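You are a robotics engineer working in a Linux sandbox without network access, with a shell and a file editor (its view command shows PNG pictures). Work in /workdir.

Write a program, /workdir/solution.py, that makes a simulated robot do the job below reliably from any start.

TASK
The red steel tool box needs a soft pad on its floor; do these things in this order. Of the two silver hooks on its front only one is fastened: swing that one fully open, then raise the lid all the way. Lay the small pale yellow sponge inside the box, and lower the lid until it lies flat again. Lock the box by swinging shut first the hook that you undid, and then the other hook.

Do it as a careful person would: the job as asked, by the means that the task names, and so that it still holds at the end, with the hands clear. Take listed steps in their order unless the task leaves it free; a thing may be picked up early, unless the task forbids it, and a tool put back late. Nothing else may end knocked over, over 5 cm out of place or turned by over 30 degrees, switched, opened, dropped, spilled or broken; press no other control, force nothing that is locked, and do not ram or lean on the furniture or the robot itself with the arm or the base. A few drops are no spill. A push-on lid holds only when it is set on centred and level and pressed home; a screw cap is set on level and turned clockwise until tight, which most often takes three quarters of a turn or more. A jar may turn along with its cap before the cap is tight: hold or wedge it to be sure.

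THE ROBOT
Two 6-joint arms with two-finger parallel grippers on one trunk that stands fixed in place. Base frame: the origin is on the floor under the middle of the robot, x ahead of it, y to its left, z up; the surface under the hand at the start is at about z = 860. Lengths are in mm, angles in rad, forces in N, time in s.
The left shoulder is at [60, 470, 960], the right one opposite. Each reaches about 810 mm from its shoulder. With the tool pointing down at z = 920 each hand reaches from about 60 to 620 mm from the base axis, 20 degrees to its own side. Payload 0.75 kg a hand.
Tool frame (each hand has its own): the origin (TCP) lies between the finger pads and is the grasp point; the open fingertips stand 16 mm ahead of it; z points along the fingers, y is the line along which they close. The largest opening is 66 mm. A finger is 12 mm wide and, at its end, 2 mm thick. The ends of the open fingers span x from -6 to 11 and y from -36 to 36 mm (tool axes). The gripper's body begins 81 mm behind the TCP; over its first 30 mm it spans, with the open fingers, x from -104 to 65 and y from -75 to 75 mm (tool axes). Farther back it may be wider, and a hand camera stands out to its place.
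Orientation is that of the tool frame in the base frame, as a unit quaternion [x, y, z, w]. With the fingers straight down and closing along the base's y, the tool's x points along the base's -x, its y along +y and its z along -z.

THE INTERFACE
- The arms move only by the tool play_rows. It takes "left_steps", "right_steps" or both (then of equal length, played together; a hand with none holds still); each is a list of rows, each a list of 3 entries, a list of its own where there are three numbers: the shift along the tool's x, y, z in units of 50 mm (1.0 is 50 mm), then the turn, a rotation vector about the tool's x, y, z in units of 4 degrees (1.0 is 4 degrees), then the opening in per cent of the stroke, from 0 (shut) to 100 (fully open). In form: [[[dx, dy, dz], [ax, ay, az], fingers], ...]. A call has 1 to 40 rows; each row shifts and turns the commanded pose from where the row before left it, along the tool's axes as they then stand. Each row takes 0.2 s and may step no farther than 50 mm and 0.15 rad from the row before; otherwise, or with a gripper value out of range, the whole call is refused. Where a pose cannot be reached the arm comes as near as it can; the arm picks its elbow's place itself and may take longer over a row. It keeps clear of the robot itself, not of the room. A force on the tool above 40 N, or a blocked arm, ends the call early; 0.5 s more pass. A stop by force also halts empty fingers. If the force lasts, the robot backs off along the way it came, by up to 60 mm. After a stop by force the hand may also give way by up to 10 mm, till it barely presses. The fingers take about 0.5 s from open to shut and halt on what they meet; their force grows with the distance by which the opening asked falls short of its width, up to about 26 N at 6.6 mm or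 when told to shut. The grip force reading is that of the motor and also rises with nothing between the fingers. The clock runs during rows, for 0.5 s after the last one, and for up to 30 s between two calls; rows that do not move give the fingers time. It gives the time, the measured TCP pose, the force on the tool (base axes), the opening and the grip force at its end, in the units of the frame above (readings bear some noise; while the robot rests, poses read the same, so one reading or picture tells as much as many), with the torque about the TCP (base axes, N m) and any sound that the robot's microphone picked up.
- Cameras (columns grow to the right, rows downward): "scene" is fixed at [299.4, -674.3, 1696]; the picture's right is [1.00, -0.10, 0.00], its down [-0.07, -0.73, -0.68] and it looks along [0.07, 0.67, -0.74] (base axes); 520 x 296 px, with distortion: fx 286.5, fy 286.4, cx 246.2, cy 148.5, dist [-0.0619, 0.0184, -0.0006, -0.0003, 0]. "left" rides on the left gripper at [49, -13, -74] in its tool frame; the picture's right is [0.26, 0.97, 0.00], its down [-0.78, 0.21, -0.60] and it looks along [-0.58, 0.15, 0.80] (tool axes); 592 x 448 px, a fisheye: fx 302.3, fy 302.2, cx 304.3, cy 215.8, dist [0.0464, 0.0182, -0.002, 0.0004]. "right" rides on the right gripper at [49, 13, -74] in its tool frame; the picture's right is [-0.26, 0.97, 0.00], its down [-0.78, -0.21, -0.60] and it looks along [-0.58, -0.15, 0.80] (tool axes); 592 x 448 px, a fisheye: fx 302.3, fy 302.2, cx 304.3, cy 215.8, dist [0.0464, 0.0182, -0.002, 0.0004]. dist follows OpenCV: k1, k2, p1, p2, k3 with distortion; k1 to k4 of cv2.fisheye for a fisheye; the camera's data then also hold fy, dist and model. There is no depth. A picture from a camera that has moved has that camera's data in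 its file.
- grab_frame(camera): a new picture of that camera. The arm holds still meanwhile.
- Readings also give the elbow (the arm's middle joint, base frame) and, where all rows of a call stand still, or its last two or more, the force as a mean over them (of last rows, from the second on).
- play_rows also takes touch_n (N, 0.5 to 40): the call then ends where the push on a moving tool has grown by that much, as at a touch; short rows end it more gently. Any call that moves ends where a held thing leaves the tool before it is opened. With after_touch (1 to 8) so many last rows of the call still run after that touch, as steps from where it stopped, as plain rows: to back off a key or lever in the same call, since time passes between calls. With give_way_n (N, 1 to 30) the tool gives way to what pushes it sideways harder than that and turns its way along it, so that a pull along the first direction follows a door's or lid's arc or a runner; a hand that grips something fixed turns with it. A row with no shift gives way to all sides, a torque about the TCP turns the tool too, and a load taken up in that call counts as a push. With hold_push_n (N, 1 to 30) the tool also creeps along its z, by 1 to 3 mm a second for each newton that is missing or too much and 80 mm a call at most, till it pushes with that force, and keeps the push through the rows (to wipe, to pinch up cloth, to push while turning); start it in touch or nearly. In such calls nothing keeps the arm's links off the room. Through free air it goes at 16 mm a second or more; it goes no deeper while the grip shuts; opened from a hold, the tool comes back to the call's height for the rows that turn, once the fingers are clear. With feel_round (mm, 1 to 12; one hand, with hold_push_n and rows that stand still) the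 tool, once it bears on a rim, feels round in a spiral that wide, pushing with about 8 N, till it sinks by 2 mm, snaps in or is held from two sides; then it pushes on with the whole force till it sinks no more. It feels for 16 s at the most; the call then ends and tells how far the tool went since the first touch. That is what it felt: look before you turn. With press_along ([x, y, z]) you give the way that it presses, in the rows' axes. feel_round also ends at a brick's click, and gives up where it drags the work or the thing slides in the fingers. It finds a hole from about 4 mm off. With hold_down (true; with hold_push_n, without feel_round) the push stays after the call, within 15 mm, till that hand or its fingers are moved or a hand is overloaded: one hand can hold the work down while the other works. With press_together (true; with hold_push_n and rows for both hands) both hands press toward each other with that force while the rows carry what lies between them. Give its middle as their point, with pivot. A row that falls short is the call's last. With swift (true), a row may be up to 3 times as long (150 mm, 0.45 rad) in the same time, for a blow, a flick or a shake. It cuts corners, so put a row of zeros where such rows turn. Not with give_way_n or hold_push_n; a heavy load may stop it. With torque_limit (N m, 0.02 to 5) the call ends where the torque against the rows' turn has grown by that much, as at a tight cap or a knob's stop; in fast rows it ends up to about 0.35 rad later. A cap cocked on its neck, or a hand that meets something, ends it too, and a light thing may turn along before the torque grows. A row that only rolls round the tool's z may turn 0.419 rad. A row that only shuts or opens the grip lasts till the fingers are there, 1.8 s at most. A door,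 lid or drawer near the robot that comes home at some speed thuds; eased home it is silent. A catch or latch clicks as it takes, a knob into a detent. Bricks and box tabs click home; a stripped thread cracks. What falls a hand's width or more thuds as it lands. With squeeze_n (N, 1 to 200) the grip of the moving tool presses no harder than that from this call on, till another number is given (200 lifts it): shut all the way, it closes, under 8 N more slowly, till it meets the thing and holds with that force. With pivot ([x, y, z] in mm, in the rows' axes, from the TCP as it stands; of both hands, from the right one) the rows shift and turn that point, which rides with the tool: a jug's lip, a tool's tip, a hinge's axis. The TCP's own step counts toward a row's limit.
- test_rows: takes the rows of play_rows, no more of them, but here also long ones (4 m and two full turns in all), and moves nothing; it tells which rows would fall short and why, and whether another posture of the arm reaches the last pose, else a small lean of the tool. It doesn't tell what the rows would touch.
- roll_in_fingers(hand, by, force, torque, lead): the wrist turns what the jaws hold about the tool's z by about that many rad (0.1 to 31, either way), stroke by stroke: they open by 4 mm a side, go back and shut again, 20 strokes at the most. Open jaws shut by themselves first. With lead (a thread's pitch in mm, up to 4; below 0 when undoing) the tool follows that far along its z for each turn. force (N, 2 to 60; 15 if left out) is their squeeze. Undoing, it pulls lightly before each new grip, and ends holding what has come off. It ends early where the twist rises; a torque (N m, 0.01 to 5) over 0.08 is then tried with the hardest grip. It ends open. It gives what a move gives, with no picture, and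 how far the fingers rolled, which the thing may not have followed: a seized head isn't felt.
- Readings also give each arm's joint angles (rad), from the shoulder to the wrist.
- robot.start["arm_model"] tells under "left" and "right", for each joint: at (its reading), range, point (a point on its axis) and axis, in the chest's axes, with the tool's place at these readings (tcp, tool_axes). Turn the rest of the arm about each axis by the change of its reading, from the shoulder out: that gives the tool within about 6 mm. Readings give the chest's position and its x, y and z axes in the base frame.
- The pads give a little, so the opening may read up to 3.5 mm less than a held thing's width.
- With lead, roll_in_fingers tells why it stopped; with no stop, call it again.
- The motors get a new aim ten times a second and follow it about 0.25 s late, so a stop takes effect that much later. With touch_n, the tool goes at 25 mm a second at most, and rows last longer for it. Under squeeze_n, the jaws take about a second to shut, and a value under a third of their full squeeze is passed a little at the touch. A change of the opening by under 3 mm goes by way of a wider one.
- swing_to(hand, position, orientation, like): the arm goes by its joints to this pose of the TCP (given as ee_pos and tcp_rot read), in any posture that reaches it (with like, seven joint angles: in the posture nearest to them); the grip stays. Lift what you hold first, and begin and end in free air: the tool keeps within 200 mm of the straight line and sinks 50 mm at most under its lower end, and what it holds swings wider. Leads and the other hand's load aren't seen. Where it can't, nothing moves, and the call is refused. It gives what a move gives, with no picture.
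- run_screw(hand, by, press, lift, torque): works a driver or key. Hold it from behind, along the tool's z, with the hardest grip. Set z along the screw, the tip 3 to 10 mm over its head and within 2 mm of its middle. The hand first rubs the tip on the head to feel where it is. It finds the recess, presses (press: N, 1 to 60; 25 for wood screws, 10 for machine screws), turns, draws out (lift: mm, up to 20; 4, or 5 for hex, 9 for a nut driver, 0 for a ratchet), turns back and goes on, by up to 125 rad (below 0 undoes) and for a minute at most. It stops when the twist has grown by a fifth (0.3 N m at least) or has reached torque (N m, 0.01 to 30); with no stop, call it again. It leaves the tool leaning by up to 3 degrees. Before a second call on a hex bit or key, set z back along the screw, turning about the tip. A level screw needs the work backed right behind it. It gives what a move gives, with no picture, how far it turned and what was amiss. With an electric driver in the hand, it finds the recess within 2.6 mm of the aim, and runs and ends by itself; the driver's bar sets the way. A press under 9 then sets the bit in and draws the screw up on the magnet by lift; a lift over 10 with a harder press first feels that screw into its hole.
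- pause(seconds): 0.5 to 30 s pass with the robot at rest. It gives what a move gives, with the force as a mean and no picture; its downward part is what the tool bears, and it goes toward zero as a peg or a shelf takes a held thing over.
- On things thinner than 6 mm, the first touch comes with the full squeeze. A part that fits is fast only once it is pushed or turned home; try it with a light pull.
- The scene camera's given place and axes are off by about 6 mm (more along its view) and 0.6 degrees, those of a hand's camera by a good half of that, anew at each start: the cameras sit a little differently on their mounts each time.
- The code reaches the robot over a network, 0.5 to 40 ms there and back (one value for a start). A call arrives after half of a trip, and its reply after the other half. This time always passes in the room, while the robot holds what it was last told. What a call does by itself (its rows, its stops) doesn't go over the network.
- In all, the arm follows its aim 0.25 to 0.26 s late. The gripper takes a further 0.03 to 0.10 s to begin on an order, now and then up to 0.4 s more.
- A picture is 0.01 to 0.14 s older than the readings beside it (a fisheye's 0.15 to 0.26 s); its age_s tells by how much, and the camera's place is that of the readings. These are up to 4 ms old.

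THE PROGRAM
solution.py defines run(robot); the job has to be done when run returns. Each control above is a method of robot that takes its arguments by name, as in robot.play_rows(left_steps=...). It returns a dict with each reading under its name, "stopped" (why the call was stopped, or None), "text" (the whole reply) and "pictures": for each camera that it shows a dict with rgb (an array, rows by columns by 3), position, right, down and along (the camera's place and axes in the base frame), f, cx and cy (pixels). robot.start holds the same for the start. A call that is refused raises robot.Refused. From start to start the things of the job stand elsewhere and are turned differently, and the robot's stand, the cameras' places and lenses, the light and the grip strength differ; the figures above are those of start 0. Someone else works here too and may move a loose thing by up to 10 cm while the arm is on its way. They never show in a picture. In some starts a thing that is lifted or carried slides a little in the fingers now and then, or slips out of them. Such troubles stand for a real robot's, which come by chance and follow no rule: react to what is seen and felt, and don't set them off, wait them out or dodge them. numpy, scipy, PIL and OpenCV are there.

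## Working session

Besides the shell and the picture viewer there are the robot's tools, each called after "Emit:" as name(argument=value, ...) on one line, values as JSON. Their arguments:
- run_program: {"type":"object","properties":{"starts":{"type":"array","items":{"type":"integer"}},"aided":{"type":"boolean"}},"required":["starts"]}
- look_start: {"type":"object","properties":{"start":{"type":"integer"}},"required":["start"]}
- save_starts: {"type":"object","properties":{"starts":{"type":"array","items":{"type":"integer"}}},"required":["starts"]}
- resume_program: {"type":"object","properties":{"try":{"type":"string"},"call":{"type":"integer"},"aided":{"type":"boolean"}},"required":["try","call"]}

Start 0 reads:
clock: 0.0
left_ee_pos: [300.6, 469.8, 1158.0]
left_tcp_rot: [-0.001, 1.0, 0.001, -0.004]
left_ft_force: [-0.5, 0.7, 0.3]
left_ft_torque: [0.0, 0.06, 0.0]
left_gripper_width: 66.1
left_finger_force: 0.1
left_joint angles: [0.002, -0.335, 0.0, 1.585, -0.002, 1.901, 0.002]
left_elbow: [17.9, 467.1, 1262.5]
right_ee_pos: [242.5, -159.1, 1215.6]
right_tcp_rot: [0.0, 1.0, -0.003, -0.001]
right_ft_force: [0.9, 1.6, 1.1]
right_ft_torque: [-0.02, 0.0, -0.01]
right_gripper_width: 66.0
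right_finger_force: 0.1
right_joint angles: [1.04, 0.195, 0.0, 0.761, 0.0, 2.19, 1.038]
right_elbow: [118.9, -368.3, 1241.9]
chest position: [0.1, 0.0, 960.0]
chest axes: [[1.0, -0.0002, 0.0], [0.0002, 1.0, 0.0], [0.0, 0.0, 1.0]]
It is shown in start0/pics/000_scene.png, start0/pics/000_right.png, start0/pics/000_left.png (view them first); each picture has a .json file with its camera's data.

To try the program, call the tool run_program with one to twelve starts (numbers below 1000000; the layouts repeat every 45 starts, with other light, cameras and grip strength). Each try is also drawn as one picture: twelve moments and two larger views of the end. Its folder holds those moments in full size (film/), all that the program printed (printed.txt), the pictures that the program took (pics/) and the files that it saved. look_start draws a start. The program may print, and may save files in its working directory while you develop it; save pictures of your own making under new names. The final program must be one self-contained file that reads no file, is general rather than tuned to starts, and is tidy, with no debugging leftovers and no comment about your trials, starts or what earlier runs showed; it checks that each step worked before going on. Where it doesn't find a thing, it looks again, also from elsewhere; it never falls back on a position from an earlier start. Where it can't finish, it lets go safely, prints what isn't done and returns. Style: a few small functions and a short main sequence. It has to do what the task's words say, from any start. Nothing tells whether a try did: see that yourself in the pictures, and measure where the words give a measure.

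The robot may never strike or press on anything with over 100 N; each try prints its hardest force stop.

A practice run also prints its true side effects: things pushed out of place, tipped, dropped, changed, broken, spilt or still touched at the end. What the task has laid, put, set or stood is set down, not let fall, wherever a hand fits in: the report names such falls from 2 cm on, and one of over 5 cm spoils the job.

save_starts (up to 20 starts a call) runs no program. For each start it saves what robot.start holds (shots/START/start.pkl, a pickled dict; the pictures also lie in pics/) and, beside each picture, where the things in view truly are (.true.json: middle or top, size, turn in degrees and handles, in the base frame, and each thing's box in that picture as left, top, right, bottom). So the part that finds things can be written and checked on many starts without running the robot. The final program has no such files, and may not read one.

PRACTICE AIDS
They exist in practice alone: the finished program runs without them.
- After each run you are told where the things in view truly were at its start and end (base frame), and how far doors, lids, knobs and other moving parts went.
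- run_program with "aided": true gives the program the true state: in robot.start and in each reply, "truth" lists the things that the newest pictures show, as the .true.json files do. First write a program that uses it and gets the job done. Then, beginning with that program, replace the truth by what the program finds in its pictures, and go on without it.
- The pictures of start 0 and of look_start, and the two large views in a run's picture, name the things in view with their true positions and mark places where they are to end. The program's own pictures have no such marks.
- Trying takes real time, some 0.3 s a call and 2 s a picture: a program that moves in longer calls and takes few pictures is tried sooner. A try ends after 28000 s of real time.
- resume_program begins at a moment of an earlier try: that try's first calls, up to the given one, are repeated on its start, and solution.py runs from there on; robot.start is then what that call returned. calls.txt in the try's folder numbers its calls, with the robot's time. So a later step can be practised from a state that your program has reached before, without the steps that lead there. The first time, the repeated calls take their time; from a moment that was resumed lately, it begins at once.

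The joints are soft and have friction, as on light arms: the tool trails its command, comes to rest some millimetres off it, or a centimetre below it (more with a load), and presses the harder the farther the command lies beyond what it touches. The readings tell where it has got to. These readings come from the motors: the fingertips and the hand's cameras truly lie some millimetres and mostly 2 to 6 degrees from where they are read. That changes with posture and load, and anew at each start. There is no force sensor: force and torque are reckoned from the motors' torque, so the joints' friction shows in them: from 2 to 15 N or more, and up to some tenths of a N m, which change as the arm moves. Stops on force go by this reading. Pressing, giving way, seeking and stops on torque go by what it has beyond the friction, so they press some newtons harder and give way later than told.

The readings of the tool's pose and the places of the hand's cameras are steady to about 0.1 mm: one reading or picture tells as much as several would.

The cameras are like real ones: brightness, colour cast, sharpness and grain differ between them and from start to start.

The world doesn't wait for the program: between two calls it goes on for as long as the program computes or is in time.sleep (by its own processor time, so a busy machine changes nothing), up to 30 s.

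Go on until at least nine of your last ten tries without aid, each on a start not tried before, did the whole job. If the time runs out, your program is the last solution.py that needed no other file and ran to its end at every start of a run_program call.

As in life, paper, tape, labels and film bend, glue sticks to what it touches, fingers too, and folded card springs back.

```bash
cd /workdir; ls -laR . | head -50; cat start0/pics/*.json; nproc; free -g; python3 -c "import cv2, scipy, numpy; print(cv2.__version__, scipy.__version__, numpy.__version__)"; pip list 2>/dev/null
```

```text
.:
total 16
drwxr-xr-x  4 agent agent 4096 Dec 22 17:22 .
drwxr-xr-x 22 root  root  4096 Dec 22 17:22 ..
drwxr-xr-x  2 agent agent 4096 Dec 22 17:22 pics
drwxr-xr-x  3 agent agent 4096 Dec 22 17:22 start0

./pics:
total 8
drwxr-xr-x 2 agent agent 4096 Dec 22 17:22 .
drwxr-xr-x 4 agent agent 4096 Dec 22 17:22 ..

./start0:
total 12
drwxr-xr-x 3 agent agent 4096 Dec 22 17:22 .
drwxr-xr-x 4 agent agent 4096 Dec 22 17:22 ..
drwxr-xr-x 2 agent agent 4096 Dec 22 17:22 pics

./start0/pics:
total 924
drwxr-xr-x 2 agent agent   4096 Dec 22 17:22 .
drwxr-xr-x 3 agent agent   4096 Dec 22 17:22 ..
-rw-r--r-- 1 agent agent    271 Jan  1  1970 000_left.json
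-rw-r--r-- 1 agent agent 341931 Jan  1  1970 000_left.png
-rw-r--r-- 1 agent agent    273 Jan  1  1970 000_right.json
-rw-r--r-- 1 agent agent 345502 Jan  1  1970 000_right.png
-rw-r--r-- 1 agent agent    277 Jan  1  1970 000_scene.json
-rw-r--r-- 1 agent agent 230218 Jan  1  1970 000_scene.png
{"position": [253.5, 456.3, 1232.1], "right": [-0.2578, 0.9662, 0.0024], "down": [0.7798, 0.2066, 0.5911], "along": [0.5706, 0.1542, -0.8066], "f": 302.3, "cx": 304.3, "cy": 215.8, "fy": 302.2, "dist": [0.0464, 0.0182, -0.002, 0.0004], "model": "fisheye", "age_s": 0.184}{"position": [193.4, -145.7, 1289.9], "right": [0.2554, 0.9667, -0.007], "down": [0.7775, -0.2011, 0.5958], "along": [0.5746, -0.1577, -0.8032], "f": 302.3, "cx": 304.3, "cy": 215.8, "fy": 302.2, "dist": [0.0464, 0.0182, -0.002, 0.0004], "model": "fisheye", "age_s": 0.183}{"position": [299.4, -674.3, 1696.0], "right": [0.9951, -0.0987, 0.0], "down": [-0.0727, -0.7325, -0.6769], "along": [0.0668, 0.6735, -0.7361], "f": 286.5, "cx": 246.2, "cy": 148.5, "fy": 286.4, "dist": [-0.0619, 0.0184, -0.0006, -0.0003, 0], "model": "radial", "age_s": 0.064}2
               total        used        free      shared  buff/cache   available
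Mem:               3           0           3           0           0           3
Swap:              0           0           0
4.12.0 1.16.1 2.3.5
```

View /workdir/start0/pics/000_scene.png

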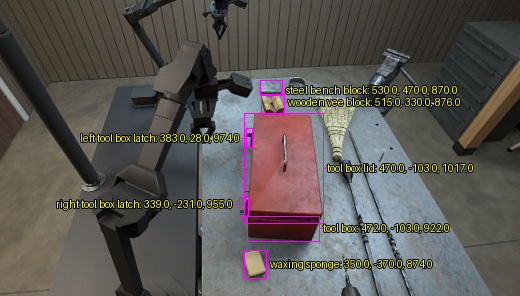

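View /workdir/start0/pics/000_right.png

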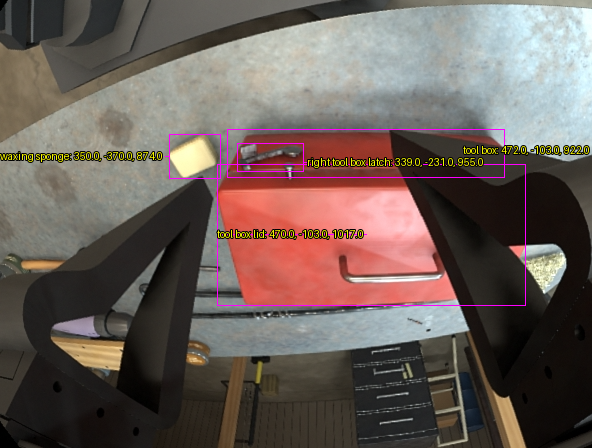

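View /workdir/start0/pics/000_left.png

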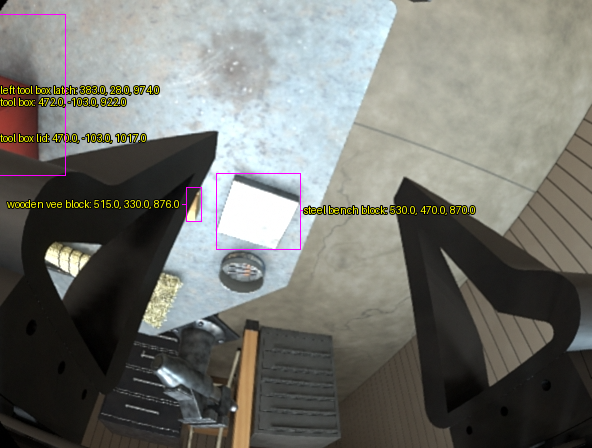

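Emit:
save_starts(starts=[0,1,2,3,4,5,6,7,8,9,10,11,12,13,14,15,16,17,18,19])

```text
shots/0: start.pkl, pics/000_scene.true.json, pics/000_right.true.json, pics/000_left.true.json
shots/1: start.pkl, pics/000_scene.true.json, pics/000_right.true.json, pics/000_left.true.json
shots/2: start.pkl, pics/000_scene.true.json, pics/000_right.true.json, pics/000_left.true.json
shots/3: start.pkl, pics/000_scene.true.json, pics/000_right.true.json, pics/000_left.true.json
shots/4: start.pkl, pics/000_scene.true.json, pics/000_right.true.json, pics/000_left.true.json
shots/5: start.pkl, pics/000_scene.true.json, pics/000_right.true.json, pics/000_left.true.json
shots/6: start.pkl, pics/000_scene.true.json, pics/000_right.true.json, pics/000_left.true.json
shots/7: start.pkl, pics/000_scene.true.json, pics/000_right.true.json, pics/000_left.true.json
shots/8: start.pkl, pics/000_scene.true.json, pics/000_right.true.json, pics/000_left.true.json
shots/9: start.pkl, pics/000_scene.true.json, pics/000_right.true.json, pics/000_left.true.json
shots/10: start.pkl, pics/000_scene.true.json, pics/000_right.true.json, pics/000_left.true.json
shots/11: start.pkl, pics/000_scene.true.json, pics/000_right.true.json, pics/000_left.true.json
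shots/12: start.pkl, pics/000_scene.true.json, pics/000_right.true.json, pics/000_left.true.json
shots/13: start.pkl, pics/000_scene.true.json, pics/000_right.true.json, pics/000_left.true.json
shots/14: start.pkl, pics/000_scene.true.json, pics/000_right.true.json, pics/000_left.true.json
shots/15: start.pkl, pics/000_scene.true.json, pics/000_right.true.json, pics/000_left.true.json
shots/16: start.pkl, pics/000_scene.true.json, pics/000_right.true.json, pics/000_left.true.json
shots/17: start.pkl, pics/000_scene.true.json, pics/000_right.true.json, pics/000_left.true.json
shots/18: start.pkl, pics/000_scene.true.json, pics/000_right.true.json, pics/000_left.true.json
shots/19: start.pkl, pics/000_scene.true.json, pics/000_right.true.json, pics/000_left.true.json
```

Emit:
look_start(start=1)

```text
clock: 0.0
left_ee_pos: [300.8, 469.5, 1158.1]
left_tcp_rot: [0.0, 1.0, 0.001, -0.004]
left_ft_force: [-0.2, 0.2, 0.0]
left_ft_torque: [0.02, 0.0, -0.04]
left_gripper_width: 66.1
left_finger_force: 0.1
left_joint angles: [0.002, -0.335, 0.0, 1.585, -0.002, 1.901, 0.002]
left_elbow: [18.8, 470.1, 1263.1]
right_ee_pos: [289.7, -204.3, 1216.3]
right_tcp_rot: [0.0, 1.0, -0.004, -0.003]
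right_ft_force: [-0.8, 0.0, 0.2]
right_ft_torque: [-0.06, 0.01, 0.04]
right_gripper_width: 65.9
right_finger_force: 0.1
right_joint angles: [0.857, 0.157, 0.0, 0.815, 0.0, 2.18, 0.855]
right_elbow: [129.8, -389.5, 1247.5]
chest position: [0.1, -0.1, 960.0]
chest axes: [[1.0, -0.0002, 0.0], [0.0002, 1.0, 0.0], [0.0, 0.0, 1.0]]
pictures: runs/002_start1/pics/000_scene.png, runs/002_start1/pics/000_right.png, runs/002_start1/pics/000_left.png
```

Emit:
save_starts(starts=[20,21,22,23,24,25,26,27,28,29,30,31,32,33,34,35,36,37,38,39])

```text
shots/20: start.pkl, pics/000_scene.true.json, pics/000_right.true.json, pics/000_left.true.json
shots/21: start.pkl, pics/000_scene.true.json, pics/000_right.true.json, pics/000_left.true.json
shots/22: start.pkl, pics/000_scene.true.json, pics/000_right.true.json, pics/000_left.true.json
shots/23: start.pkl, pics/000_scene.true.json, pics/000_right.true.json, pics/000_left.true.json
shots/24: start.pkl, pics/000_scene.true.json, pics/000_right.true.json, pics/000_left.true.json
shots/25: start.pkl, pics/000_scene.true.json, pics/000_right.true.json, pics/000_left.true.json
shots/26: start.pkl, pics/000_scene.true.json, pics/000_right.true.json, pics/000_left.true.json
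shots/27: start.pkl, pics/000_scene.true.json, pics/000_right.true.json, pics/000_left.true.json
shots/28: start.pkl, pics/000_scene.true.json, pics/000_right.true.json, pics/000_left.true.json
shots/29: start.pkl, pics/000_scene.true.json, pics/000_right.true.json, pics/000_left.true.json
shots/30: start.pkl, pics/000_scene.true.json, pics/000_right.true.json, pics/000_left.true.json
shots/31: start.pkl, pics/000_scene.true.json, pics/000_right.true.json, pics/000_left.true.json
shots/32: start.pkl, pics/000_scene.true.json, pics/000_right.true.json, pics/000_left.true.json
shots/33: start.pkl, pics/000_scene.true.json, pics/000_right.true.json, pics/000_left.true.json
shots/34: start.pkl, pics/000_scene.true.json, pics/000_right.true.json, pics/000_left.true.json
shots/35: start.pkl, pics/000_scene.true.json, pics/000_right.true.json, pics/000_left.true.json
shots/36: start.pkl, pics/000_scene.true.json, pics/000_right.true.json, pics/000_left.true.json
shots/37: start.pkl, pics/000_scene.true.json, pics/000_right.true.json, pics/000_left.true.json
shots/38: start.pkl, pics/000_scene.true.json, pics/000_right.true.json, pics/000_left.true.json
shots/39: start.pkl, pics/000_scene.true.json, pics/000_right.true.json, pics/000_left.true.json
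```

```bash
cd /workdir; cat shots/0/pics/000_scene.true.json; echo; cat shots/0/pics/000_right.true.json; echo; python3 -c "
import pickle
s=pickle.load(open('shots/0/start.pkl','rb'))
for k,v in s.items():
    if k=='pictures':
        for c,p in v.items(): print(c,{a:(b if a!='rgb' else b.shape) for a,b in p.items()})
    else: print(k,v)
"
```

```text
{"time_s": 0.0, "things": [{"name": "left tool box latch", "centre": [383.0, 28.0, 974.0], "handles": [[372.0, 26.0, 998.0]], "moves": "turns", "axis": [0.99, -0.17, 0.0], "pivot": [386.0, 33.0, 945.0], "now": 0.0, "shut_open": [0.0, 60.0], "box": [246, 128, 252, 147]}, {"name": "tool box lid", "centre": [470.0, -103.0, 1017.0], "handles": [[470.0, -103.0, 1060.0]], "moves": "turns", "axis": [0.17, 0.99, 0.0], "pivot": [571.0, -120.0, 980.0], "now": -0.0, "shut_open": [0.0, 105.0], "box": [244, 113, 323, 223]}, {"name": "waxing sponge", "centre": [350.0, -370.0, 874.0], "corners": [[377.0, -398.0, 877.0], [366.0, -334.0, 877.0], [322.0, -342.0, 877.0], [334.0, -406.0, 877.0]], "top_z": 888.0, "box": [244, 250, 266, 278]}, {"name": "tool box", "centre": [472.0, -103.0, 922.0], "size": [400.0, 209.0, 124.0], "yaw": -100.0, "tilt": 0, "foot_top_z": [860.0, 984.0], "box": [247, 216, 319, 241]}, {"name": "right tool box latch", "centre": [339.0, -231.0, 955.0], "handles": [[325.0, -252.0, 963.0]], "moves": "turns", "axis": [0.99, -0.17, 0.0], "pivot": [345.0, -204.0, 945.0], "now": 60.0, "shut_open": [0.0, 60.0], "box": [239, 197, 248, 216]}, {"name": "steel bench block", "centre": [530.0, 470.0, 870.0], "size": [100.0, 100.0, 20.0], "yaw": -97.0, "tilt": 0, "foot_top_z": [860.0, 880.0], "box": [260, 80, 282, 95]}, {"name": "wooden vee block", "centre": [515.0, 330.0, 876.0], "size": [100.0, 80.0, 32.0], "yaw": -86.0, "tilt":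 0, "foot_top_z": [860.0, 892.0], "box": [261, 94, 284, 114]}]}
{"time_s": 0.0, "things": [{"name": "left tool box latch", "centre": [383.0, 28.0, 974.0], "handles": [[372.0, 26.0, 998.0]], "moves": "turns", "axis": [0.99, -0.17, 0.0], "pivot": [386.0, 33.0, 945.0], "now": 0.0, "shut_open": [0.0, 60.0]}, {"name": "tool box lid", "centre": [470.0, -103.0, 1017.0], "handles": [[470.0, -103.0, 1060.0]], "moves": "turns", "axis": [0.17, 0.99, 0.0], "pivot": [571.0, -120.0, 980.0], "now": -0.0, "shut_open": [0.0, 105.0], "box": [217, 164, 525, 305]}, {"name": "waxing sponge", "centre": [350.0, -370.0, 874.0], "corners": [[377.0, -398.0, 877.0], [366.0, -334.0, 877.0], [322.0, -342.0, 877.0], [334.0, -406.0, 877.0]], "top_z": 888.0, "box": [169, 134, 220, 178]}, {"name": "tool box", "centre": [472.0, -103.0, 922.0], "size": [400.0, 209.0, 124.0], "yaw": -100.0, "tilt": 0, "foot_top_z": [860.0, 984.0], "box": [227, 129, 504, 177]}, {"name": "right tool box latch", "centre": [339.0, -231.0, 955.0], "handles": [[325.0, -252.0, 963.0]], "moves": "turns", "axis": [0.99, -0.17, 0.0], "pivot": [345.0, -204.0, 945.0], "now": 60.0, "shut_open": [0.0, 60.0], "box": [237, 143, 303, 171]}, {"name": "steel bench block", "centre": [530.0, 470.0, 870.0], "size": [100.0, 100.0, 20.0], "yaw": -97.0, "tilt": 0, "foot_top_z": [860.0, 880.0]}, {"name": "wooden vee block", "centre": [515.0, 330.0, 876.0], "size": [100.0, 80.0, 32.0], "yaw": -86.0, "tilt": 0, "foot_top_z": [860.0, 892.0]}]}
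stopped None
text clock: 0.0
left_ee_pos: [300.6, 469.8, 1158.0]
left_tcp_rot: [-0.001, 1.0, 0.001, -0.004]
left_ft_force: [-0.5, 0.7, 0.3]
left_ft_torque: [0.0, 0.06, 0.0]
left_gripper_width: 66.1
left_finger_force: 0.1
left_joint angles: [0.002, -0.335, 0.0, 1.585, -0.002, 1.901, 0.002]
left_elbow: [17.9, 467.1, 1262.5]
right_ee_pos: [242.5, -159.1, 1215.6]
right_tcp_rot: [0.0, 1.0, -0.003, -0.001]
right_ft_force: [0.9, 1.6, 1.1]
right_ft_torque: [-0.02, 0.0, -0.01]
right_gripper_width: 66.0
right_finger_force: 0.1
right_joint angles: [1.04, 0.195, 0.0, 0.761, 0.0, 2.19, 1.038]
right_elbow: [118.9, -368.3, 1241.9]
chest position: [0.1, 0.0, 960.0]
chest axes: [[1.0, -0.0002, 0.0], [0.0002, 1.0, 0.0], [0.0, 0.0, 1.0]]
clock 0.0
left_ee_pos [300.6, 469.8, 1158.0]
left_tcp_rot [-0.001, 1.0, 0.001, -0.004]
left_ft_force [-0.5, 0.7, 0.3]
left_ft_torque [0.0, 0.06, 0.0]
left_gripper_width 66.1
left_finger_force 0.1
left_joint angles [0.002, -0.335, 0.0, 1.585, -0.002, 1.901, 0.002]
left_elbow [17.9, 467.1, 1262.5]
right_ee_pos [242.5, -159.1, 1215.6]
right_tcp_rot [0.0, 1.0, -0.003, -0.001]
right_ft_force [0.9, 1.6, 1.1]
right_ft_torque [-0.02, 0.0, -0.01]
right_gripper_width 66.0
right_finger_force 0.1
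right_joint angles [1.04, 0.195, 0.0, 0.761, 0.0, 2.19, 1.038]
right_elbow [118.9, -368.3, 1241.9]
chest position [0.1, 0.0, 960.0]
chest axes [[1.0, -0.0002, 0.0], [0.0002, 1.0, 0.0], [0.0, 0.0, 1.0]]
scene {'position': array([ 299.4, -674.3, 1696. ]), 'right': array([ 0.9951, -0.0987,  0.    ]), 'down': array([-0.0727, -0.7325, -0.6769]), 'along': array([ 0.0668,  0.6735, -0.7361]), 'f': 286.5, 'cx': 246.2, 'cy': 148.5, 'fy': 286.4, 'dist': array([-0.0619,  0.0184, -0.0006, -0.0003,  0.    ]), 'model': 'radial', 'age_s': 0.064, 'rgb': (296, 520, 3)}
right {'position': array([ 193.4, -145.7, 1289.9]), 'right': array([ 0.2554,  0.9667, -0.007 ]), 'down': array([ 0.7775, -0.2011,  0.5958]), 'along': array([ 0.5746, -0.1577, -0.8032]), 'f': 302.3, 'cx': 304.3, 'cy': 215.8, 'fy': 302.2, 'dist': array([ 0.0464,  0.0182, -0.002 ,  0.0004]), 'model': 'fisheye', 'age_s': 0.183, 'rgb': (448, 592, 3)}
left {'position': array([ 253.5,  456.3, 1232.1]), 'right': array([-0.2578,  0.9662,  0.0024]), 'down': array([0.7798, 0.2066, 0.5911]), 'along': array([ 0.5706,  0.1542, -0.8066]), 'f': 302.3, 'cx': 304.3, 'cy': 215.8, 'fy': 302.2, 'dist': array([ 0.0464,  0.0182, -0.002 ,  0.0004]), 'model': 'fisheye', 'age_s': 0.184, 'rgb': (448, 592, 3)}
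arm_model {'left': {'at': [0.00192, -0.33598, 0.0, 1.58493, -0.0014, 1.90031, 0.00227], 'range': [[-3.05433, 3.05433], [-1.81514, 1.22173], [0.0, 0.0], [0.03491, 3.10669], [-3.05433, 3.05433], [-1.8326, 2.19911], [-3.05433, 3.05433]], 'point': [[60.0, 470.0, -48.1], [60.0, 470.0, 0.0], [60.0, 470.0, 0.0], [17.3, 470.1, 302.9], [207.1, 469.7, 366.1], [301.9, 469.5, 397.7], [301.1, 469.7, 293.0]], 'axis': [[0.0, 0.0, -1.0], [0.0019, 1.0, 0.0], [0.0, 0.0, 0.0], [0.0019, 1.0, 0.0], [-0.9487, 0.0018, -0.3163], [0.0015, 1.0, 0.0013], [0.0077, -0.0013, 1.0]], 'slides': [False, False, False, False, False, False, False], 'tcp': [300.5, 469.8, 198.0], 'tool_axes': [[-1.0, -0.0015, 0.0069], [-0.0015, 1.0, 0.0013], [-0.0069, 0.0013, -1.0]]}, 'right': {'at': [1.03987, 0.19565, 0.0, 0.76114, -0.00017, 2.19109, 1.03899], 'range': [[-3.05433, 3.05433], [-1.81514, 1.22173], [0.0, 0.0], [0.03491, 3.10669], [-3.05433, 3.05433], [-1.8326, 2.19911], [-3.05433, 3.05433]], 'point': [[60.0, -470.0, -48.0], [60.0, -470.0, 0.0], [60.0, -470.0, 0.0], [119.1, -369.3, 282.7], [201.9, -228.3, 397.9], [243.2, -157.8, 455.5], [242.9, -158.4, 350.8]], 'axis': [[0.0, 0.0, 1.0], [-0.8624, 0.5063, 0.0], [0.0, 0.0, 0.0], [-0.8624, 0.5063, 0.0], [0.4138, 0.7049, 0.5761], [-0.8624, 0.5063, -0.0001], [-0.0032, -0.0056, -1.0]], 'slides': [False, False, False, False, False, False, False], 'tcp': [242.7, -159.0, 255.8], 'tool_axes': [[-1.0, -0.0001, 0.0024], [-0.0001, 1.0, -0.0056], [-0.0024, -0.0056, -1.0]]}}
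```

Emit:
save_starts(starts=[40,41,42,43,44,45,46,47,48,49])

```text
shots/40: start.pkl, pics/000_scene.true.json, pics/000_right.true.json, pics/000_left.true.json
shots/41: start.pkl, pics/000_scene.true.json, pics/000_right.true.json, pics/000_left.true.json
shots/42: start.pkl, pics/000_scene.true.json, pics/000_right.true.json, pics/000_left.true.json
shots/43: start.pkl, pics/000_scene.true.json, pics/000_right.true.json, pics/000_left.true.json
shots/44: start.pkl, pics/000_scene.true.json, pics/000_right.true.json, pics/000_left.true.json
shots/45: start.pkl, pics/000_scene.true.json, pics/000_right.true.json, pics/000_left.true.json
shots/46: start.pkl, pics/000_scene.true.json, pics/000_right.true.json, pics/000_left.true.json
shots/47: start.pkl, pics/000_scene.true.json, pics/000_right.true.json, pics/000_left.true.json
shots/48: start.pkl, pics/000_scene.true.json, pics/000_right.true.json, pics/000_left.true.json
shots/49: start.pkl, pics/000_scene.true.json, pics/000_right.true.json, pics/000_left.true.json
```

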